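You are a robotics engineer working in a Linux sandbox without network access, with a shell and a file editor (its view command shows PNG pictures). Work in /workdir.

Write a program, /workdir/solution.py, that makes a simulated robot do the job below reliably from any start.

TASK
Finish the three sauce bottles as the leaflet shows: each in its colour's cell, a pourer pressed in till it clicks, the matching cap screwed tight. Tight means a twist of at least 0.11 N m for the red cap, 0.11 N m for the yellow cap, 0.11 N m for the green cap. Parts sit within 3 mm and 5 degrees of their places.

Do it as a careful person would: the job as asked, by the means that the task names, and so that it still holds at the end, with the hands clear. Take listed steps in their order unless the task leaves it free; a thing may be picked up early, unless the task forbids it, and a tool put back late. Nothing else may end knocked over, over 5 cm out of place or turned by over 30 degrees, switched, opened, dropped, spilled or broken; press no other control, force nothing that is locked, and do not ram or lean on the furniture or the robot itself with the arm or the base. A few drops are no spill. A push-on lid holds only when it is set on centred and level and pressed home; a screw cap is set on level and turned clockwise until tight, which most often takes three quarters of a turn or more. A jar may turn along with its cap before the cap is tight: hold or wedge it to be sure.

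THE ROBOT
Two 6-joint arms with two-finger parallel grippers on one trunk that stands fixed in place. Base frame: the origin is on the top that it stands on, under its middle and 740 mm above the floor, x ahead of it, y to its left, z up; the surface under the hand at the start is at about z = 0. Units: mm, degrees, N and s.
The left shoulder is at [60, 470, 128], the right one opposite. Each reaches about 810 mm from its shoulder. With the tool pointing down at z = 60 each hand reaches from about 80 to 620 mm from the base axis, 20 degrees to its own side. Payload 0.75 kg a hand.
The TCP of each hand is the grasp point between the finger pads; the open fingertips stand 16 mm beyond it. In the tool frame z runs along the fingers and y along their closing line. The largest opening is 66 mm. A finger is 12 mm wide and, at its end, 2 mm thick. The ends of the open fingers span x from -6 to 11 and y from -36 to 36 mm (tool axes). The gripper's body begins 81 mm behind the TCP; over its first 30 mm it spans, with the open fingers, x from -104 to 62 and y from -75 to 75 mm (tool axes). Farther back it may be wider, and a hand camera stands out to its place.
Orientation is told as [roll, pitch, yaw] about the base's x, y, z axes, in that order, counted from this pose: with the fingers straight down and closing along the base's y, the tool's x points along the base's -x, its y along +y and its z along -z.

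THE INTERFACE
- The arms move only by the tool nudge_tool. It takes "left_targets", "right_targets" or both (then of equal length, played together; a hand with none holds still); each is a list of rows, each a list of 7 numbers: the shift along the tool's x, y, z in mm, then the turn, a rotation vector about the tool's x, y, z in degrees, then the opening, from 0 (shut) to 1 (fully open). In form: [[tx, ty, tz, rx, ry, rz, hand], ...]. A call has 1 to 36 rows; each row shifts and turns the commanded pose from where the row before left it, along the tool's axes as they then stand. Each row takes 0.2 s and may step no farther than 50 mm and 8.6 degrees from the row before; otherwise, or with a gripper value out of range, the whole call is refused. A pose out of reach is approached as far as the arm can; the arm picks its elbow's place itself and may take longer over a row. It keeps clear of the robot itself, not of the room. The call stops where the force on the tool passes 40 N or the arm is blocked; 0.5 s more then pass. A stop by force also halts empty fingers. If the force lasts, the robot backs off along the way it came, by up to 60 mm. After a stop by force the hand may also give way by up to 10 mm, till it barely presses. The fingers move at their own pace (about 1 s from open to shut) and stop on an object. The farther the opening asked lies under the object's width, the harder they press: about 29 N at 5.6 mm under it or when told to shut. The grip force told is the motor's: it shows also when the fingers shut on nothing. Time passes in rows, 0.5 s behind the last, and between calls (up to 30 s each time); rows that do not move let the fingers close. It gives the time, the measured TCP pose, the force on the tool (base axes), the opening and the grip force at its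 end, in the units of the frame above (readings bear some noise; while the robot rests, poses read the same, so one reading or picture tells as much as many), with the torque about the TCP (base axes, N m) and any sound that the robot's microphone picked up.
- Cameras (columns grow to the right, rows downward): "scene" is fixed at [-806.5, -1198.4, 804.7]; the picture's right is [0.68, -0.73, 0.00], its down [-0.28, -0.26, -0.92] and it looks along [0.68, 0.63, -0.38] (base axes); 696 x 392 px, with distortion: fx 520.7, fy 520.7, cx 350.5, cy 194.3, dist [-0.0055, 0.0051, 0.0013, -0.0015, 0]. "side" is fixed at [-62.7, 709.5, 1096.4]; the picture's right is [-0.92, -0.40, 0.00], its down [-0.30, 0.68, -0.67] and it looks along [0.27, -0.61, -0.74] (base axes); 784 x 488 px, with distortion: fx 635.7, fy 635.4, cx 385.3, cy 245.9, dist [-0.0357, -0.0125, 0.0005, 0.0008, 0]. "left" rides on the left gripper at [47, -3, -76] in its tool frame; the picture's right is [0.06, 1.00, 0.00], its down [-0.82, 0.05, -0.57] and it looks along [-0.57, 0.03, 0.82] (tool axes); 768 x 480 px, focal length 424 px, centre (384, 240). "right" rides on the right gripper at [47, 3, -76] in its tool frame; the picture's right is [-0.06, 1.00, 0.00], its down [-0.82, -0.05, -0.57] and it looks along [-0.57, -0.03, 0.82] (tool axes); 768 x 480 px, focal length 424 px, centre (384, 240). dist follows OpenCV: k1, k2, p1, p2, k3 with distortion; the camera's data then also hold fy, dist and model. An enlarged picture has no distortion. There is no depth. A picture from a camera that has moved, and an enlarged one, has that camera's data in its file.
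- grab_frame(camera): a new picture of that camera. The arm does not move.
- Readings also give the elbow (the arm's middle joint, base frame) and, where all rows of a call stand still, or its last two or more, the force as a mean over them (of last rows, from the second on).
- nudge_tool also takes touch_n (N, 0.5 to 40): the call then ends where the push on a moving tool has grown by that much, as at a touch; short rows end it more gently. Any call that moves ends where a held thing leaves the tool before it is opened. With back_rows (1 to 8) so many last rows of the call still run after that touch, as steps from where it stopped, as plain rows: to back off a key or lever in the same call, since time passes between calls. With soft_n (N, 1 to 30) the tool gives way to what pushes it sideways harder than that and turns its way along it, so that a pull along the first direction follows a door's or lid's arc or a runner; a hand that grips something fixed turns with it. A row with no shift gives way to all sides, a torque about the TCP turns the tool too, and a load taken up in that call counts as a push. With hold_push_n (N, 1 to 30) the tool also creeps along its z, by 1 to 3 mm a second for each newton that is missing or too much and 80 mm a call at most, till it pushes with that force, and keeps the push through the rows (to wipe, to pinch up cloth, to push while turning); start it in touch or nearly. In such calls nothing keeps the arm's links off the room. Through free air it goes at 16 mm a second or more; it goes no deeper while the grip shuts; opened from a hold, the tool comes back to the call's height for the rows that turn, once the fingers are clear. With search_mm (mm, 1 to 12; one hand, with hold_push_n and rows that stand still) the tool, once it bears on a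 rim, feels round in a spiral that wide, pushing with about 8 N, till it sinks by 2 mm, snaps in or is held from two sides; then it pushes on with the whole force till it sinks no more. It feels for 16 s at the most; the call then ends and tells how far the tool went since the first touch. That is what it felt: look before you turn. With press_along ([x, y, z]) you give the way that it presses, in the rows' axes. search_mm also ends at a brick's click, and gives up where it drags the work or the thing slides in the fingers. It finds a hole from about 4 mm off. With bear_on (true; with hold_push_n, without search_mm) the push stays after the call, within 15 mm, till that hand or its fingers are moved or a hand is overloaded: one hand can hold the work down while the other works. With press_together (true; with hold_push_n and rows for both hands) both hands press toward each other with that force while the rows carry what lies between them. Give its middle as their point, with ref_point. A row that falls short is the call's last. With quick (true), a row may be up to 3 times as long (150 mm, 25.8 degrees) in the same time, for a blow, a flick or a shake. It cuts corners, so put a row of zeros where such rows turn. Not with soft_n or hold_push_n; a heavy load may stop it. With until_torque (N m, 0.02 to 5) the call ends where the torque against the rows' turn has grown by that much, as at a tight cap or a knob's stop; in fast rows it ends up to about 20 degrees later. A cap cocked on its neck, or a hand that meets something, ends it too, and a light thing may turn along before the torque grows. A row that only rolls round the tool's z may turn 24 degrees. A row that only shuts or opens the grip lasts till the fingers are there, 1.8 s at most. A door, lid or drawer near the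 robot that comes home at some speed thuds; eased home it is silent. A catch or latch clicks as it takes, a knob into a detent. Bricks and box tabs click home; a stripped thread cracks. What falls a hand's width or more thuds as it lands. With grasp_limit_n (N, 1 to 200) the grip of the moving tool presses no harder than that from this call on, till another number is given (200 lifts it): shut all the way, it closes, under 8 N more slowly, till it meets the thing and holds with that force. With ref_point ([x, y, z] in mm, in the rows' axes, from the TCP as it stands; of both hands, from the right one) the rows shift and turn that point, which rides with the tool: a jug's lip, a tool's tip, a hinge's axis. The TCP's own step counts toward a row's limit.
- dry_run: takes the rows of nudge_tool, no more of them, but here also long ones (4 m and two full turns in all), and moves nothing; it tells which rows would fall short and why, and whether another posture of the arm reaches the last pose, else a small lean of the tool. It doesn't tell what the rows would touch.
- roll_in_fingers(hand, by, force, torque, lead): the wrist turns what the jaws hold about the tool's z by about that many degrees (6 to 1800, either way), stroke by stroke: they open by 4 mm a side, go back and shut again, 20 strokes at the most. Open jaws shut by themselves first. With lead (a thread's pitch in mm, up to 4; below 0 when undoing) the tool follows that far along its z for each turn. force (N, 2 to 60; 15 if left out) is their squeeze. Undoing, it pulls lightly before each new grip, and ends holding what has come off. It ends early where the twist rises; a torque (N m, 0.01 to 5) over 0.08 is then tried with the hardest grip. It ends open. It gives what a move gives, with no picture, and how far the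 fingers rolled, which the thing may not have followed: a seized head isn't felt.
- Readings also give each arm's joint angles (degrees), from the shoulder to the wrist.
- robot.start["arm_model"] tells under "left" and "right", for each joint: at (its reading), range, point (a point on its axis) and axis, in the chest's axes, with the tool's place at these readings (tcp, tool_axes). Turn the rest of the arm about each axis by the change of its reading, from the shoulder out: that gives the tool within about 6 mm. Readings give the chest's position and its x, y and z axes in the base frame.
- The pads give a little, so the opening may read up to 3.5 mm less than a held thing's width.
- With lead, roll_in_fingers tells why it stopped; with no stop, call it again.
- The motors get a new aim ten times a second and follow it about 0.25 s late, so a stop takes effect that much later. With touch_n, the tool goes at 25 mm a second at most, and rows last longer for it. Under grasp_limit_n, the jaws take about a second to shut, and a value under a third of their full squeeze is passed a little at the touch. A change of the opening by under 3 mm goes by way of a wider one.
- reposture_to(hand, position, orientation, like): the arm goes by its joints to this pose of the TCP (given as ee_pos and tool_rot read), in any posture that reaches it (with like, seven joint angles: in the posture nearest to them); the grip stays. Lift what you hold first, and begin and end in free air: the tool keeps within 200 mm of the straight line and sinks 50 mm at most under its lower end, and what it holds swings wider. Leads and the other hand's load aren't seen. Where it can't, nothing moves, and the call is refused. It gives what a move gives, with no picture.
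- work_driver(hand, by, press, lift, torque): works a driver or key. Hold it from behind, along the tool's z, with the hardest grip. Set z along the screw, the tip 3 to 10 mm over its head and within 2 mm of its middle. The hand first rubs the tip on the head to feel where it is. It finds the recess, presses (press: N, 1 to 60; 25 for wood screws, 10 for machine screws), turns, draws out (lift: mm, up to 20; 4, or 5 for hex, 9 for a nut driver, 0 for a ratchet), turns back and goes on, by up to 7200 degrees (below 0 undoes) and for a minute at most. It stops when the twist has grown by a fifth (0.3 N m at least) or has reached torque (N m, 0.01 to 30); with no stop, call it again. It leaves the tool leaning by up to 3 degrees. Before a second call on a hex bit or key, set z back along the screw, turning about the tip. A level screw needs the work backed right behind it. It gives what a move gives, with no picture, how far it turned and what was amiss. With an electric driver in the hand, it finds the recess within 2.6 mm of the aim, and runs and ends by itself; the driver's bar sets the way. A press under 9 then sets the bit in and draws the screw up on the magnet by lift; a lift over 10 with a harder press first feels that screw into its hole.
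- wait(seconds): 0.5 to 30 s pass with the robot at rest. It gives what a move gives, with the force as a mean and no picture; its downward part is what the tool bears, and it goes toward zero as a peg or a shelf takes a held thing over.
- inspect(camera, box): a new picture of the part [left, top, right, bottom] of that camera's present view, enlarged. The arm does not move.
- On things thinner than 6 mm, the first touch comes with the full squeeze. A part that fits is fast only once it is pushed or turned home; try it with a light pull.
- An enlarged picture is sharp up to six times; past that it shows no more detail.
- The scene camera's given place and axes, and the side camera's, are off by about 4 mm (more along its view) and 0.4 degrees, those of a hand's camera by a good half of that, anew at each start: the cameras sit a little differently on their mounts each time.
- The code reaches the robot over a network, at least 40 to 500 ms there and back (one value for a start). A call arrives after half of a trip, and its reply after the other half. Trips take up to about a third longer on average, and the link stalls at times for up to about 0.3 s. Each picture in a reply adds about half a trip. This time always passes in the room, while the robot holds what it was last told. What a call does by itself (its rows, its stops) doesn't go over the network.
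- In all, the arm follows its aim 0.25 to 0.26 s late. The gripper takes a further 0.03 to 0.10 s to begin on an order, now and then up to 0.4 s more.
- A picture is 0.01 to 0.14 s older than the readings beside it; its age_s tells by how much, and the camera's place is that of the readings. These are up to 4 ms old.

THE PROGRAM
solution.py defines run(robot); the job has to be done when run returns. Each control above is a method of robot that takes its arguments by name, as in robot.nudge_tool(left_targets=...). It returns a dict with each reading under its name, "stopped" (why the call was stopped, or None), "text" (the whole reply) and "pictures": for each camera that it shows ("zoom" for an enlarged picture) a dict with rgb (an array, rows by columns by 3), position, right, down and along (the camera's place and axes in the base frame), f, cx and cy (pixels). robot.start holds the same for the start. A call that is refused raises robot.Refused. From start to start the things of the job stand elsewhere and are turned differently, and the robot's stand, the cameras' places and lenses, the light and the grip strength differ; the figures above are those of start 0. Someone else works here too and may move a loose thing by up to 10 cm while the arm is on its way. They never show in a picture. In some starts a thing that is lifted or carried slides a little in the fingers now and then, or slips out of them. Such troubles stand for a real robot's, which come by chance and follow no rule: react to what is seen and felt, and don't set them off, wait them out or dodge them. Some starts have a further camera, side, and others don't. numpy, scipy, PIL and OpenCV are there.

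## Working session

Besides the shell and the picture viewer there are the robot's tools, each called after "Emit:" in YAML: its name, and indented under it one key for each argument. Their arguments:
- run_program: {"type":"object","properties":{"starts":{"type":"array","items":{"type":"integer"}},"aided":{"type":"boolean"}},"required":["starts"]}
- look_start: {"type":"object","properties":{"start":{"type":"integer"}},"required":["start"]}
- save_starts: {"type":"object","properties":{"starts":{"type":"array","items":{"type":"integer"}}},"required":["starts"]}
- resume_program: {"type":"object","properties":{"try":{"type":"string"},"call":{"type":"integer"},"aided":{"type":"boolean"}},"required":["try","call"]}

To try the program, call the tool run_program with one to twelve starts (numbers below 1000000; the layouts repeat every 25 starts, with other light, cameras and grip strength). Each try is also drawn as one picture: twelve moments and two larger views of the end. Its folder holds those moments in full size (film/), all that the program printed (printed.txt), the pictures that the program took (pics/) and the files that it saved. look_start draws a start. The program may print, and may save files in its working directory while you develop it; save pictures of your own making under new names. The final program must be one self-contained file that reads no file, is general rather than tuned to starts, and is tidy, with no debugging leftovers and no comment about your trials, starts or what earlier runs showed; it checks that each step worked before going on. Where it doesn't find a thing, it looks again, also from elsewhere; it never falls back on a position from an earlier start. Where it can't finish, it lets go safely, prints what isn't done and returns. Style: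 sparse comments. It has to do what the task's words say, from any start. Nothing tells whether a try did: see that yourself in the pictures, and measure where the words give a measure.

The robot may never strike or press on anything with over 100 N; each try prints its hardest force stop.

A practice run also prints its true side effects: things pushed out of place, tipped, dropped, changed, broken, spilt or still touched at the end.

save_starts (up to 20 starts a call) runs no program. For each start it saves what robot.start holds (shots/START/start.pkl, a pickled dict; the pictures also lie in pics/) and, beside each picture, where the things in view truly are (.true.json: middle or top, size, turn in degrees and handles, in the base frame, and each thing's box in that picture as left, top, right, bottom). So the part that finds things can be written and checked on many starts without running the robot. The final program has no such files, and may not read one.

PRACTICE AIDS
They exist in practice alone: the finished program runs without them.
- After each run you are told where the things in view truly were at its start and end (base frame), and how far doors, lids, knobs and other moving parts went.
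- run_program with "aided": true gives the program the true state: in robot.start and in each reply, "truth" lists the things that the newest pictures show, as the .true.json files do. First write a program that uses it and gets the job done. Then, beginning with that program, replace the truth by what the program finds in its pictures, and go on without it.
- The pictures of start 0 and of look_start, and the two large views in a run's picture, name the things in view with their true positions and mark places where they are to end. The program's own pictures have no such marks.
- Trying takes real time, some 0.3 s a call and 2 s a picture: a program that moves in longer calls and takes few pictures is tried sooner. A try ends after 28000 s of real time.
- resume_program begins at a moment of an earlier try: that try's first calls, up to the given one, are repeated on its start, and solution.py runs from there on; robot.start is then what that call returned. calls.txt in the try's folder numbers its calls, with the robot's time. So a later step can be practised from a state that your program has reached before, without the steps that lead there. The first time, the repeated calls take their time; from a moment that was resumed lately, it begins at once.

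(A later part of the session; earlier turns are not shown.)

View /workdir/v/a.jpg

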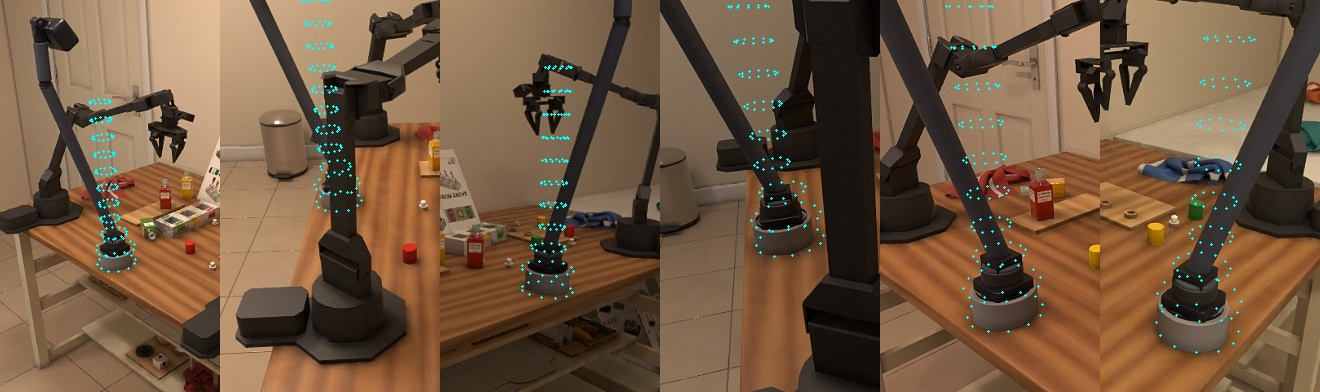

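```bash
cd /workdir; ls; wc -l src/*.py dev/wrap.py; cat mk.sh; cat src/a_geom.py src/b_view.py
```

```text
__pycache__
dev
ed.py
exp
lg.sh
mk.sh
mont.py
out.txt
pics
runs
shots
solution.py
src
start0
v
  136 src/a_geom.py
  266 src/b_view.py
  175 src/c_arm.py
  146 src/d_move.py
  188 src/e_parts.py
  136 src/f_room.py
  180 src/g_find.py
  195 src/h_plan.py
  213 src/i_rig.py
  276 src/j_job.py
  116 dev/wrap.py
 2027 total
#!/bin/bash
cd /workdir; if [ "$1" = final ]; then cat src/*.py > solution.py; else cat src/*.py dev/wrap.py > solution.py; fi; python3 -m py_compile solution.py && wc -l solution.py
"""Finishes three sauce bottles: bottles into the caddy, pourers pressed in, caps screwed tight."""
import collections
import functools
import itertools
import re

import cv2
import numpy as np
from scipy import ndimage
from scipy.spatial.transform import Rotation

RAD = np.pi / 180
UP = np.array([0., 0., 1.])
DOWN = np.diag([-1., 1., -1.])
WOOD, RED, YELLOW, GREEN, PALE, DARK, BLUE, HIDDEN = range(8)
COLOURS = {RED: 'red', YELLOW: 'yellow', GREEN: 'green'}


class Trouble(Exception):
    """A step did not go as it should."""


# ---------------------------------------------------------------- geometry

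def norm(v):
    return float(np.linalg.norm(v))


def unit(v):
    v = np.asarray(v, float)
    return v / max(norm(v), 1e-9)


def skew(v):
    return np.array([[0, -v[2], v[1]], [v[2], 0, -v[0]], [-v[1], v[0], 0.]])


def cross(a, b):
    return skew(a) @ b


def turn(v):
    """Rotation matrix of a rotation vector in degrees."""
    return cv2.Rodrigues(np.asarray(v, float) * RAD)[0]


def turn_of(R):
    return Rotation.from_matrix(R).as_rotvec(degrees=True)


def rx(a):
    return turn([a, 0, 0])


def ry(a):
    return turn([0, a, 0])


def rz(a):
    return turn([0, 0, a])


def wrap(a, period=360):
    return (a + period / 2) % period - period / 2


def heading(v):
    return float(np.degrees(np.arctan2(v[1], v[0])))


def angle(a, b):
    return float(np.degrees(np.arccos(np.clip(unit(a) @ unit(b), -1, 1))))


def swing(a, b):
    """The smallest rotation that takes direction a to direction b."""
    axis = cross(unit(a), unit(b))
    if norm(axis) < 1e-9:
        axis = cross(a, [.6, .8, 0.01])
    return turn(unit(axis) * angle(a, b))


def pose(p=(0, 0, 0), R=None):
    T = np.eye(4)
    T[:3, 3] = p
    if R is not None:
        T[:3, :3] = R
    return T


def inv(T):
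    return pose(-T[:3, :3].T @ T[:3, 3], T[:3, :3].T)


def apply(T, points):
    return np.asarray(points, float) @ T[:3, :3].T + T[:3, 3]


def shifted(T, d):
    return pose(T[:3, 3] + d, T[:3, :3])


def about(point, R):
    return pose(point - R @ point, R)


def moved(T, x):
    """T shifted by x[:3] and turned by x[3:] about its own origin, both in base axes."""
    return pose(T[:3, 3] + x[:3], turn(x[3:6]) @ T[:3, :3])


def gap(A, B):
    """The x for which moved(A, x) is B."""
    return np.r_[B[:3, 3] - A[:3, 3], turn_of(B[:3, :3] @ A[:3, :3].T)]


def carry(origin, point):
    """Maps a small motion about origin to the same motion about point."""
    M = np.eye(6)
    M[:3, 3:] = -skew(point - origin) * RAD
    return M


def on_table(T):
    return pose(T[:3, 3] * [1, 1, 0], rz(heading(T[:3, 0])))


def ring(radius, z, n=32):
    a = np.arange(n) * 2 * np.pi / n
    return np.c_[radius * np.cos(a), radius * np.sin(a), np.full(n, float(z))]


def grid(xs, ys, zs):
    return np.array(list(itertools.product(xs, ys, zs)), float)


# ---------------------------------------------------------------- pictures

def tones(rgb):
    """Red against green, green against blue, brightest and dimmest channel; overexposure is made up for."""
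    r, g, b = np.moveaxis(rgb, -1, 0)
    g = g + 45 * np.clip((g - 247) / 7, 0, 1)
    r = r + np.maximum(1.25 * g - r, 0) * np.clip((r - 247) / 7, 0, 1)
    return (np.log((r + 4) / (g + 4)), np.log((g + 11) / (b + 11)),
            np.maximum(np.maximum(r, g), b), np.minimum(np.minimum(r, g), b))


def classify(rgb):
    """Gives each pixel a colour class."""
    u, v, top, _ = tones(cv2.GaussianBlur(rgb, (0, 0), .8))
    labels = np.full(u.shape, WOOD, np.uint8)
    labels[u + v < .58] = PALE
    labels[(u > .68) & (u > v + .2)] = RED
    labels[(v > .68) & (v > u + .38)] = YELLOW
    labels[(u < .08) & (v > u + .35) & (v > .2)] = GREEN
    labels[(u < 0) & (v < -.1)] = BLUE
    labels[(top < 62) & (labels != GREEN) & (labels != RED) | (top < 25)] = DARK
    return labels


def likeness(rgb, colours):
    """How well each row of pixels suits its class, from 0 to 1."""
    u, v, top, low = tones(rgb)
    suits = [np.minimum((.85 - np.log((top + 10) / (low + 10))) / .4, (top - 35) / 40),
             np.minimum(u - .55, u - v - .05) / .25,
             np.minimum(np.minimum(v - .5, v - u - .2), 2 * u + .2) / .3,
             np.minimum(.28 - u, v - u - .2) / .3]
    return np.clip(np.select([colours[:, None] == c for c in (PALE, RED, YELLOW, GREEN)], suits), 0, 1)


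def sample(image, xy, nearest=False):
    xy = np.clip(xy, -9999, 9999).astype(np.float32)
    if nearest:
        return cv2.remap(image, xy, None, cv2.INTER_NEAREST, borderValue=HIDDEN)
    return cv2.remap(image, xy, None, cv2.INTER_LINEAR, borderMode=cv2.BORDER_REPLICATE)


def camera_pose(picture):
    axes = np.c_[picture['right'], picture['down'], picture['along']]
    return pose(picture['position'], Rotation.from_matrix(axes).as_matrix())


# One finger as the hand camera sees it; y counts outward from its pad.
FINGER_OUTLINE = np.array([(9, 0, 15.7), (-1.4, 0, 15.7), (-22.5, 5.3, -49), (0, 70, -62), (29.5, 70, -47),
                           (29.5, 18, -47), (19, 27, -38), (9, 1.5, 15.7)])


class View:
    """One picture of a hand camera, with the readings that place it."""

    def __init__(self, picture, arm):
        self.arm, self.opening = arm, arm.opening
        self.rgb, self.f = picture['rgb'], picture['f']
        self.centre = np.array([picture['cx'], picture['cy']]) - .5
        self.told, self.joints = camera_pose(picture), arm.joint_axes(arm.q)
        self.place()
        self.sort_pixels()
        self.over_caddy = None

    def place(self):
        self.T = self.arm.corrected(self.told @ inv(self.arm.mount), self.joints) @ self.arm.mount

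    @property
    def tool(self):
        return self.T @ inv(self.arm.mount) @ self.arm.fingers

    def sort_pixels(self):
        self.labels = classify(self.rgb.astype(np.float32))
        for side in (-1, 1):
            self.hide(self.project(apply(self.tool, (FINGER_OUTLINE + [0, self.opening / 2, 0]) * [1, side, 1])))

    def hide(self, polygon):
        polygon = [polygon.round().astype(np.int32)]
        cv2.fillPoly(self.labels, polygon, HIDDEN)
        cv2.polylines(self.labels, polygon, True, HIDDEN, 5)

    def project(self, points, T=None):
        T = self.T if T is None else T
        d = (points - T[:3, 3]) @ T[:3, :3]
        return d[..., :2] / np.maximum(d[..., 2:], 1.) * self.f + self.centre

    def rays(self, xy):
        xy = np.atleast_2d(xy)
        return np.c_[(xy - self.centre) / self.f, np.ones(len(xy))] @ self.T[:3, :3].T

    def on_level(self, xy, z):
        d = self.rays(xy)
        return self.T[:3, 3] + d * ((z - self.T[2, 3]) / np.minimum(d[:, 2], -1e-3))[:, None]

    def labels_at(self, points, T=None):
        xy = self.project(points, T)
        return sample(self.labels, xy.reshape(-1, xy.shape[-2], 2), True).reshape(xy.shape[:-1])

    def normals(self, points, along, out, T=None):
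        """The pixels of points on edges, and the edges' normals there, pointing the way of out."""
        xy = self.project(points, T)
        along = self.project(points + along * .5, T) - xy
        normals = np.c_[along[:, 1], -along[:, 0]] / (np.linalg.norm(along, axis=1)[:, None] + 1e-9)
        return xy, normals * np.sign(((self.project(points + out * .5, T) - xy) * normals).sum(1))[:, None]

    def slopes(self, points, normals, origin, T=None):
        """How far points move along picture normals for a small motion about origin."""
        T = self.T if T is None else T
        d = (points - T[:3, 3]) @ T[:3, :3]
        g = np.c_[normals, -(normals * d[:, :2]).sum(1) / d[:, 2]] * (self.f / d[:, 2:]) @ T[:3, :3].T
        return np.c_[g, np.cross(points - origin, g) * RAD]

    def edges(self, xy, normals, inside, outside, reach):
        """Finds along each normal where an inside class gives way to an outside one (bit masks)."""
        steps = np.arange(-reach - 4, reach + 5.)
        bits = 1 << sample(self.labels, xy[:, None] + normals[:, None] * steps[:, None], True).astype(int)
        a, b = (bits & inside[:, None] > 0) * 1., (bits & outside[:, None] > 0) * 1.
        n = 2 * reach + 1
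        score = sum(a[:, k:k + n] + b[:, k + 6:k + 6 + n] for k in range(3))
        score += .1 * (a[:, 3:3 + n] - a[:, 5:5 + n]) - .2 * abs(steps[4:-4]) / reach
        return score.max(1) > 4.5, self.sharpen(xy, normals, steps[4 + score.argmax(1)])

    def borders(self, xy, normals, colours, reach, plain):
        """Finds along each normal where a part's colour ends; plain is the weight of any other step in colour."""
        steps = np.arange(-reach - 3, reach + 4.)
        line = sample(self.rgb, xy[:, None] + normals[:, None] * steps[:, None]).astype(np.float32)
        line = (line[:, 1:] + line[:, :-1]) / 2
        like, level = likeness(line, colours), np.log(line + 25)
        score = like[:, :-5] - like[:, 5:]
        score += plain * np.minimum(np.linalg.norm(level[:, 1:-4] - level[:, 4:-1], axis=2) / .5, 1)
        best = (score + .3 * (like[:, 2:-3] - like[:, 3:-2]) - .15 * abs(steps[3:-3]) / reach).argmax(1)
        return score[np.arange(len(xy)), best] > .35, self.sharpen(xy, normals, steps[3 + best])

    def sharpen(self, xy, normals, coarse):
        fine = np.arange(-3, 3.01, .25)
        line = sample(self.rgb, xy[:, None] + normals[:, None] * (coarse[:, None] + fine)[..., None]).astype(float)
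        first, last = line[:, :3].mean(1), line[:, -3:].mean(1)
        step = first - last
        share = ((line - last[:, None]) * step[:, None]).sum(2) / ((step ** 2).sum(1)[:, None] + 1)
        return coarse - 3.125 + np.clip(share, 0, 1).sum(1) * .25

    def behind(self, caddy, points):
        """Which points the caddy's top hides."""
        eye = self.T[:3, 3]
        d = points - eye
        crossing = (eye - caddy[:3, 3] + d * (CADDY_TOP - eye[2]) / np.minimum(d[..., 2:], -1)) @ caddy[:3, :2]
        return (points[..., 2] < CADDY_TOP + 1) & (abs(crossing) < CADDY_HALF + 2).all(-1)


def find_fingers(views):
    """Where the fingers stand in the frame that the camera is taken to ride in."""
    view, grey = views[0], np.log(np.mean([v.rgb.mean(2) for v in views], 0).astype(np.float32) + 20)
    camera, shift = view.arm.mount, np.zeros(3)
    lines = [(0, 1, .2, .8, (0, -1, 0)), (7, 6, .02, .3, (1, 0, 0)), (1, 2, .03, .2, (0, -1, 0))]
    points, along, out = [], [], []
    for side, (i, j, t0, t1, away) in itertools.product((-1, 1), lines):
        a, b = (FINGER_OUTLINE[[i, j]] + [0, FULL_OPEN / 2, 0]) * [1, side, 1]
        for t in np.linspace(t0, t1, 12):
            points.append(a + t * (b - a))
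            along.append(unit(b - a))
            out.append(np.multiply(away, [1, side, 1]))
    for reach in (24, 16, 8, 4, 3):
        P = points + shift
        xy, normals = view.normals(P, np.array(along), np.array(out), camera)
        steps = np.arange(-reach, reach + .1, .25)
        line = sample(grey, xy[:, None] + normals[:, None] * steps[:, None])
        off = steps[ndimage.gaussian_filter1d(line, 3, 1, order=1).argmax(1)]
        A, x = view.slopes(P, normals, P, camera)[:, :3], np.zeros(3)
        for _ in range(8):
            w = 1 / (1 + ((off - A @ x) / (.2 * reach)) ** 2)
            x = np.linalg.solve(A.T @ (A * w[:, None]) + np.eye(3), A.T @ (w * off))
        shift += x
    return pose(shift) if (abs(off - A @ x) < 1.5).mean() > .6 else np.eye(4)


# ---------------------------------------------------------------- the caddy

CELL_X = {RED: -76., YELLOW: 0., GREEN: 76.}
CADDY_HALF, CADDY_TOP, MARK_Z, MARK_Y = np.array([116., 44.]), 46., 46.6, 34.5


def rectangle_edges(centre, half, counts):
    points, normals = [], []
    for k, sign in itertools.product((0, 1), (-1, 1)):
        for t in np.linspace(-1, 1, counts[1 - k] + 2)[1:-1]:
            p, n = np.array(centre, float), np.zeros(3)
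            p[k] += sign * half[k]
            p[1 - k] += t * half[1 - k]
            n[k] = sign
            points.append(p)
            normals.append(n)
    return np.array(points), np.array(normals)


def caddy_edges():
    parts = [(*rectangle_edges((x, y, MARK_Z), (18, 5.5), (9, 3)), colour)
             for colour, x in CELL_X.items() for y in (-MARK_Y, MARK_Y)]
    parts.append((*rectangle_edges((0, 0, CADDY_TOP), CADDY_HALF, (24, 12)), PALE))
    return (np.concatenate([p[0] for p in parts]), np.concatenate([p[1] for p in parts]),
            np.concatenate([np.full(len(p[0]), p[2]) for p in parts]))


EDGE_AT, EDGE_OUT, EDGE_CLASS = caddy_edges()
CADDY_SPOTS = EDGE_AT - 3 * EDGE_OUT


def fit_caddy(view, camera, reaches):
    """Refines the camera's pose in the caddy's frame on the edges of the marks and of the top."""
    mark = EDGE_CLASS != PALE
    start, bias, origin = camera, np.zeros(2), np.array([0, 0, CADDY_TOP])
    weak = np.diag(1 / np.array([40., 40, 40, 10, 10, 10, .3, .4]) ** 2)
    for reach in reaches:
        xy, normals = view.normals(EDGE_AT, np.cross(UP, EDGE_OUT), EDGE_OUT, camera)
        ok, off = view.edges(xy, normals, 1 << EDGE_CLASS, np.where(mark, 1 << PALE, 1 << WOOD), reach)
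        ok &= mark | (((camera[:3, 3] - EDGE_AT) * EDGE_OUT).sum(1) < 0)
        if (ok & mark).sum() < 12:
            return None
        A = np.c_[view.slopes(EDGE_AT, normals, origin, camera), mark, ~mark][ok]
        drift = np.r_[gap(pose(origin), inv(camera @ inv(start)) @ pose(origin)), bias]
        y = off[ok] - A[:, 6:] @ bias
        x = np.zeros(8)
        for _ in range(6):
            w = 1 / (1 + ((y - A @ x) / (.2 * reach)) ** 2) / .7 ** 2
            H = A.T @ (A * w[:, None])
            x = np.linalg.solve(H + weak, A.T @ (w * y) - weak @ drift)
        camera = inv(moved(pose(origin), x) @ pose(-origin)) @ camera
        bias = bias + x[6:]
    info = H[:6, :6] - H[:6, 6:] @ np.linalg.solve(H[6:, 6:] + weak[6:, 6:], H[6:, :6])
    good = abs(y - A @ x) < 1
    rows = np.bincount(EDGE_AT[ok][good & mark[ok], 1] > 0, minlength=2)
    return dict(camera=camera, info=info, count=good.sum(), fair=rows.sum() >= 24 and good.mean() > .7,
                whole=rows.sum() >= 60 and rows.min() >= 16 and good.mean() > .8)


def spot_caddy(view):
    """Looks for the caddy anywhere in a picture; gives the fit, or None."""
    blobs = []
    for colour in COLOURS:
        n, _, stats, centres = cv2.connectedComponentsWithStats((view.labels == colour).astype(np.uint8))
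        for k in range(1, n):
            p = view.on_level(centres[k], MARK_Z)[0]
            d = p - view.T[:3, 3]
            area = stats[k, 4] * (d @ view.T[:3, 2]) ** 3 / view.f ** 2 / abs(d[2])
            if 150 < area < 750 and norm(d) < 600:
                blobs.append((colour, p))
    guesses = []
    for (c1, p1), (c2, p2) in itertools.combinations(blobs, 2):
        for y1, y2 in itertools.product((-MARK_Y, MARK_Y), repeat=2):
            a, b = np.array([CELL_X[c1], y1, MARK_Z]), np.array([CELL_X[c2], y2, MARK_Z])
            scale = norm(p2 - p1) / max(norm(b - a), 1)
            if not .8 < scale < 1.25:
                continue
            R = rz(heading(p2 - p1) - heading(b - a))
            camera = inv(pose(p1 - R @ a, R)) @ view.T
            camera[:3, 3] = a + (camera[:3, 3] - a) / scale
            hits = view.labels_at(CADDY_SPOTS, camera) == EDGE_CLASS
            guesses.append((hits[EDGE_CLASS != PALE].sum() + .3 * hits[EDGE_CLASS == PALE].sum(), camera))
    best = None
    for _, camera in sorted(guesses, key=lambda g: -g[0])[:4]:
        fit = fit_caddy(view, camera, (16, 12, 8, 4, 2, 2))
        if fit and fit['whole'] and (not best or fit['count'] > best['count']):
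            T = view.T @ inv(fit['camera'])
            if angle(T[:3, 2], UP) < 12 and abs(fit['camera'][2, 3] - view.T[2, 3]) < 35:
                best = fit
    return best
```

```bash
cd /workdir; cat src/c_arm.py src/d_move.py
```

```text
# ---------------------------------------------------------------- the arms

UPPER, FOREARM, WRIST = np.array([60., 0, 300]), 300., 199.7
FLANGE = np.array([[0, 0, 1.], [0, 1, 0], [-1, 0, 0]])
FULL_REACH, SPARE, FULL_OPEN, TIP = norm(UPPER) + FOREARM, 12., 66., 15.7
# Spread of an arm's errors: joint zeros, tool offset, base offset, sag of shoulder, elbow and wrist.
ERROR_SPREAD = np.array([1, 1, 1, 3, 2, 2, 4, 3, 4, .5, .5, 2, 3, 3, 2, .3, .3, .3, .4, .4, .5])


class Kinematics:
    """The joints of one arm and the errors of its readings."""

    def __init__(self, side, start):
        self.side, self.sign = side, -1 if side == 'left' else 1
        model = start['arm_model'][side]
        self.shoulder = np.array(model['point'][1], float) + np.round(start['chest position'])
        self.signs = np.array([self.sign, 1, 1, self.sign, 1, self.sign])
        limits = np.sort(np.delete(model['range'], 2, 0) * self.signs[:, None], axis=1)
        self.limits = np.clip(limits, np.c_[[-120, -180, 14, -115, 12, -180]], np.c_[[120, 180, 162, 115, 180, 180]])
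        self.errors = np.zeros(len(ERROR_SPREAD))
        self.fingers = np.eye(4)

    def joint_axes(self, q):
        """A point on each joint's axis, its direction, and the pose of the tool."""
        waist = rz(q[0])
        upper = waist @ ry(q[1])
        elbow = self.shoulder + upper @ UPPER
        fore = upper @ ry(q[2] - 90)
        wrist = elbow + fore[:, 0] * FOREARM
        rolled = fore @ rx(q[3])
        hand = rolled @ ry(q[4]) @ rx(q[5])
        points = np.array([self.shoulder, self.shoulder, elbow, wrist, wrist, wrist])
        axes = np.array([UP, waist[:, 1], waist[:, 1], fore[:, 0], rolled[:, 1], hand[:, 0]])
        return points, axes, pose(wrist + hand[:, 0] * WRIST, hand @ FLANGE)

    def solve(self, T):
        """Joint angles for poses as the readings tell them, and how much reach is left over."""
        d = T[..., :3, 3] - T[..., :3, 2] * WRIST - self.shoulder
        reach, upper, lean = np.linalg.norm(d, axis=-1), norm(UPPER), np.arctan2(UPPER[0], UPPER[2])
        span = np.clip(reach, 50, FULL_REACH - .01)
        waist = np.arctan2(d[..., 1], d[..., 0])
        shoulder = (np.arccos(d[..., 2] / reach) - lean
                    - np.arccos((upper ** 2 + span ** 2 - FOREARM ** 2) / (2 * upper * span)))
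        elbow = np.pi + lean - np.arccos((upper ** 2 + FOREARM ** 2 - span ** 2) / (2 * upper * FOREARM))
        c, s, cp, sp = np.cos(waist), np.sin(waist), np.sin(shoulder + elbow), -np.cos(shoulder + elbow)
        fore = np.stack([c * cp, s * cp, -sp, -s, c, 0 * c, c * sp, s * sp, cp], -1).reshape(*c.shape, 3, 3)
        M = fore @ T[..., :3, :3] @ FLANGE.T
        wrist = (np.arctan2(M[..., 1, 0], -M[..., 2, 0]), np.arccos(np.clip(M[..., 0, 0], -1, 1)),
                 np.arctan2(M[..., 0, 1], M[..., 0, 2]))
        return np.stack([waist, shoulder, elbow, *wrist], -1) / RAD, FULL_REACH - reach

    def levers(self, joints):
        """How far gravity reaches out from shoulder, elbow and wrist, relative to a usual posture."""
        points, axes, T = joints
        d = T[:3, 3] - points[[1, 2, 4]]
        return (d[:, 0] * axes[[1, 2, 4], 1] - d[:, 1] * axes[[1, 2, 4], 0]) / [300, 300, 200] - [1.5, .9, 0]

    def corrected(self, told, joints):
        """Where the hand really is when the readings give the pose told."""
        e, (points, axes, _) = self.errors, joints
        offsets = e[:6].copy()
        offsets[[1, 2, 4]] += e[18:] * self.levers(joints)
        T = told @ pose(e[6:9], turn(e[9:12]))
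        for j in range(5, -1, -1):
            T = about(points[j], turn(axes[j] * offsets[j])) @ T
        return shifted(about(self.shoulder, turn(e[15:18])) @ T, e[12:15])

    def jacobian(self, joints, point):
        points, axes, _ = joints
        return np.c_[np.cross(axes, point - points) * RAD, axes].T

    def error_slopes(self, joints, point):
        J, T = self.jacobian(joints, point), joints[2]
        return np.c_[J, carry(T[:3, 3], point) @ np.kron(np.eye(2), T[:3, :3]), carry(self.shoulder, point),
                     J[:, [1, 2, 4]] * self.levers(joints)]

    def tool_at(self, q):
        joints = self.joint_axes(q)
        return self.corrected(joints[2], joints) @ self.fingers

    def rough_joints(self, T):
        """Like solve, for true poses of the fingers; the sag is left out."""
        e = self.errors
        base = shifted(about(self.shoulder, turn(e[15:18])), e[12:15])
        q, spare = self.solve(inv(base) @ T @ inv(pose(e[6:9], turn(e[9:12])) @ self.fingers))
        return q - e[:6], spare

    def leeway(self, q):
        """How far the joints are from their limits."""
        return np.minimum(q - self.limits[:, 0], self.limits[:, 1] - q).min(-1)

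    def joints_for(self, T, margin=2., spare=25.):
        """The joint readings at which the fingers really stand at T; None if too near a limit or the full reach."""
        q, left = self.rough_joints(T)
        if left < spare:
            return None
        q[[1, 2, 4]] -= self.errors[18:] * self.levers(self.joint_axes(q))
        return q if self.leeway(q) > margin else None


class Calibration:
    """Estimates both arms' errors and the caddy's pose from all sightings of the caddy."""
    FLOOR = np.diag([.25, .25, .25, .06, .06, .06]) ** 2

    def __init__(self, arms):
        self.arms, self.sightings, self.places, self.guesses = arms, [], [], []

    @property
    def caddy(self):
        x, y, yaw = self.places[-1]
        return pose([x, y, 0], rz(yaw))

    def new_place(self, T, doubt=500.):
        """From now on the caddy stands within about doubt of T."""
        if self.places and (not self.sightings or self.sightings[-1][-1] < len(self.places) - 1):
            self.places.pop()
            doubt = max(doubt, self.guesses.pop()[1][0])
        self.places.append(np.array([T[0, 3], T[1, 3], heading(T[:3, 0])]))
        self.guesses.append((self.places[-1], np.array([doubt, doubt, doubt / 2])))

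    def doubt(self, arm, joints, caddy):
        """The covariance of where an arm's camera will see the caddy."""
        n, i = len(ERROR_SPREAD), self.arms.index(arm)
        A = np.zeros((6, len(self.covariance)))
        A[:, i * n:i * n + n] = arm.error_slopes(joints, caddy[:3, 3] + UP * CADDY_TOP)
        A[[0, 1, 5], [-3, -2, -1]] = -1
        return A @ self.covariance @ A.T

    def gain(self, arm, q):
        """How much a sighting at these joint angles would tell."""
        return np.linalg.slogdet(self.doubt(arm, arm.joint_axes(q), self.caddy) + 4 * self.FLOOR)[1]

    def weigh(self, view, fit, anywhere=False):
        """How surprising a sighting is, and the camera's likeliest pose in the caddy's frame."""
        caddy = on_table(view.T @ inv(fit['camera'])) if anywhere else self.caddy
        top, axes, expected = pose(UP * CADDY_TOP), np.kron(np.eye(2), caddy[:3, :3]), inv(caddy) @ view.T
        r = gap(top, expected @ inv(fit['camera']) @ top)
        doubt = axes.T @ self.doubt(view.arm, view.joints, caddy) @ axes + 16 * self.FLOOR
        doubt += anywhere * np.diag([400, 400, 0, 0, 0, 100])
        pull = np.linalg.solve(np.eye(6) + fit['info'] @ doubt, fit['info'] @ r)
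        return r @ pull, top @ inv(moved(top, doubt @ pull)) @ expected

    def add(self, view, fit):
        info = fit['info'] @ np.linalg.inv(np.eye(6) + self.FLOOR @ fit['info'])
        self.sightings.append((view.arm, view.told, view.joints, fit['camera'], (info + info.T) / 2,
                               len(self.places) - 1))
        for _ in range(3 if len(self.sightings) < 20 else 1):
            self.step()

    def step(self):
        n = len(ERROR_SPREAD)
        guesses, doubts = zip(*self.guesses)
        H = np.diag(1 / np.r_[ERROR_SPREAD, ERROR_SPREAD, np.ravel(doubts)] ** 2)
        b = -H @ np.r_[self.arms[0].errors, self.arms[1].errors, np.ravel(self.places) - np.ravel(guesses)]
        top = pose([0, 0, CADDY_TOP])
        for arm, told, joints, camera, info, k in self.sightings:
            x, y, yaw = self.places[k]
            caddy = pose([x, y, 0], rz(yaw)) @ top
            seen = arm.corrected(told @ inv(arm.mount), joints) @ arm.mount @ inv(camera) @ top
            local = np.kron(np.eye(2), rz(-yaw))
            r = local @ gap(seen, caddy)
            A = np.zeros((6, len(b)))
            i = self.arms.index(arm) * n
            A[:, i:i + n] = local @ arm.error_slopes(joints, caddy[:3, 3])
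            A[:, 2 * n + 3 * k:2 * n + 3 * k + 3] = -local[:, [0, 1, 5]]
            w = info / (1 + r @ info @ r / 40) if len(self.sightings) > 14 else info
            H += A.T @ w @ A
            b += A.T @ w @ r
        self.covariance = np.linalg.inv(H)
        x = self.covariance @ b
        for i, arm in enumerate(self.arms):
            arm.errors = arm.errors + x[i * n:i * n + n]
        self.places = [p + x[2 * n + 3 * k:2 * n + 3 * k + 3] for k, p in enumerate(self.places)]


class Arm(Kinematics):
    """Moves one arm. Each joint sticks within a band about its command; load tells where in it, -1 to 1."""

    def __init__(self, side, rig, start):
        super().__init__(side, start)
        self.rig, self.bias, self.grip, self.load = rig, np.zeros(3), 1., np.zeros(6)
        self.held, self.hold, self.width = None, None, 0
        self.read(start)
        self.command = self.told.copy()
        camera = camera_pose(start['pictures'][side])
        self.mount = pose([46.95, 2.7 * self.sign, -75.6], self.told[:3, :3].T @ camera[:3, :3])

    def read(self, reply):
        R = Rotation.from_euler('xyz', reply[self.side + '_tool_rot'], degrees=True).as_matrix() @ DOWN
        self.told = pose(reply[self.side + '_ee_pos'] - self.bias, R)
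        self.q = self.solve(self.told)[0]
        self.opening = reply[self.side + '_finger_gap']
        self.force = np.array(reply.get(self.side + '_mean force', reply[self.side + '_force']), float)
        self.twist = -float(R[:, 2] @ reply[self.side + '_ft_torque'])

    @property
    def tool(self):
        return self.corrected(self.told, self.joint_axes(self.q)) @ self.fingers

    @property
    def aim(self):
        return self.q + wrap(self.solve(self.command)[0] - self.q)

    @property
    def tip(self):
        """In the tool's frame, the foot of what it holds, or else the fingers' ends."""
        return self.hold[:3, 3] if self.held else UP * TIP

    def reach(self, T, most=10., margin=2.):
        """Like joints_for, but the tool leans about its tip towards the shoulder where that brings T within reach."""
        axis = unit(cross(UP, self.shoulder - T[:3, 3]))
        leans = (about(apply(T, self.tip), turn(axis * lean)) @ T for lean in np.arange(0, most, .3))
        return self.joints_for(next((T for T in leans if self.rough_joints(T)[1] >= SPARE), T), margin, SPARE)

    def slack(self, q):
        """Half the width of each joint's band."""
        reach = norm((self.joint_axes(q)[2][:3, 3] - self.shoulder)[:2])
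        return np.array([.13, .5 + reach / 750, .4, .1, .2, .07])

    def look(self):
        view = View(self.rig.robot.grab_frame(camera=self.side)['pictures'][self.side], self)
        step = .3 * (self.told[:3, 3] - (view.told @ inv(self.mount))[:3, 3])
        self.bias = self.bias + step
        self.told, self.command = shifted(self.told, -step), shifted(self.command, -step)
        self.q = self.solve(self.told)[0]
        return view

    def send(self, aims, grip=None, rest=0, **options):
        """Leads the command through poses, one row each unless the step is too long."""
        self.grip = self.grip if grip is None else float(np.clip(grip / FULL_OPEN, 0, 1))
        path = [self.command]
        for aim in aims:
            first, d = path[-1], gap(path[-1], aim)
            n = int(max(norm(d[:3]) // 48, norm(d[3:]) // 8.4)) + 1
            path += [moved(first, d * (k + 1) / n) for k in range(n)]
        path += path[-1:] * rest
        while True:
            steps = [inv(a) @ b for a, b in zip(path[:36], path[1:37])]
            rows = [[*D[:3, 3].tolist(), *turn_of(D[:3, :3]).tolist(), self.grip] for D in steps]
            reply = self.rig.call('nudge_tool', **{self.side + '_targets': rows}, **options)
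            path = path[len(rows):]
            self.command = self.told.copy() if reply['stopped'] else path[0]
            if reply['stopped']:
                self.load[:] = 0
            if self.held and not self.grip and self.opening < self.width - 5:
                self.held.lose(self.tool[:3, 3])
                self.held = None
                raise Trouble('it slipped out of the fingers')
            if reply['stopped'] or len(path) == 1:
                return reply

    def relax(self):
        """Takes the command back to where the arm is, so that it stops pressing."""
        self.send([self.told], rest=1)
        self.load[:] = 0

    def roll(self, by, step, lead=0., **options):
        """Turns the wrist, advancing by lead for each full turn."""
        turns = np.linspace(0, by, int(abs(by) / step) + 2)[1:]
        return self.send([self.command @ pose(UP * lead * a / 360, rz(a)) for a in turns], **options)

    def play(self, aims, **options):
        """Leads the command through joint angles."""
        slack, last = self.slack(aims[-1]), self.aim
        for aim in aims:
            self.load, last = np.clip(self.load + (aim - last) / slack, -1, 1), aim
        return self.send([self.joint_axes(aim)[2] for aim in aims], **options)

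    def follow(self, qs, **options):
        """Goes through joint angles, a row each, taking up the slack where a joint turns back."""
        middle = self.aim - self.q - self.load * self.slack(self.q)
        load, last, aims = self.load, self.q, []
        for q in qs:
            slack = self.slack(q)
            load, last = np.clip(load + 3 * (q - last) / slack, -1, 1), q
            aims.append(q + middle + load * slack)
        return self.play(aims, **options)

    def swing_to(self, qs, step=40., **options):
        """Goes through free air, straight in joint space to each of qs."""
        lag = self.load * self.slack(self.q)
        if abs(self.aim - self.q - lag).max() > 1.6:
            self.command = self.joint_axes(self.q + lag)[2]
        path = [self.q]
        for q in qs:
            first = path[-1]
            tips = [self.joint_axes(first + (q - first) * t)[2] for t in np.linspace(0, 1, 7)]
            n = int(sum(max(norm(d[:3]) / step, norm(d[3:]) / 7.5) for d in map(gap, tips, tips[1:]))) + 1
            path += [first + (q - first) * (k + 1) / n for k in range(n)]
        return self.follow(path[1:], **options)

    def line(self, T, step=10., **options):
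        """Goes straight to T, or as far as the arm reaches."""
        first = self.tool
        d = gap(first, T)
        n = int(max(norm(d[:3]) / step, norm(d[3:]) / 6)) + 1
        qs = [self.reach(moved(first, d * (k + 1) / n), margin=1) for k in range(n)]
        qs = np.array([q for q in qs if q is not None] or [self.q])
        qs[:, 1] = np.clip(qs[:, 1], *sorted([self.q[1], qs[-1, 1]]))
        return self.follow(qs, **options)

    def settle(self, T, across, along=1.5, way=-UP):
        """Repeats a short run-up to T, with every joint turning one way, till the tip is about that near its place."""
        goal = self.reach(T, margin=1)
        if goal is None:
            raise Trouble('out of reach')
        T = self.tool_at(goal)
        for k, ease in enumerate([1, 1, 1, 1.2, 1.4, 1.6, 1.8, 2.1, 2.5, 3]):
            miss = (apply(T, self.tip) - apply(self.tool, self.tip)) / ease
            if norm(cross(miss, way)) < across and abs(miss @ way) < along and norm(gap(self.tool, T)[3:]) < 1.2 * ease:
                return
            joints, slack = self.joint_axes(goal), self.slack(goal)
            rate = np.linalg.solve(self.jacobian(joints, joints[2][:3, 3]), np.r_[way, 0, 0, 0])
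            sense = np.where(rate < -.01, -1., 1.)
            sense[1] = 1
            end = self.aim + (goal - self.q) * (1 if k < 2 else .7) + (sense - self.load) * slack
            back = sense * np.maximum(2.4 * slack + .3, np.minimum(6 * abs(rate), 2))
            self.play([end - back * share for share in (1, 1, .6, .3, .12, .03, 0)])
        raise Trouble('the hand does not come to rest where it should')
```

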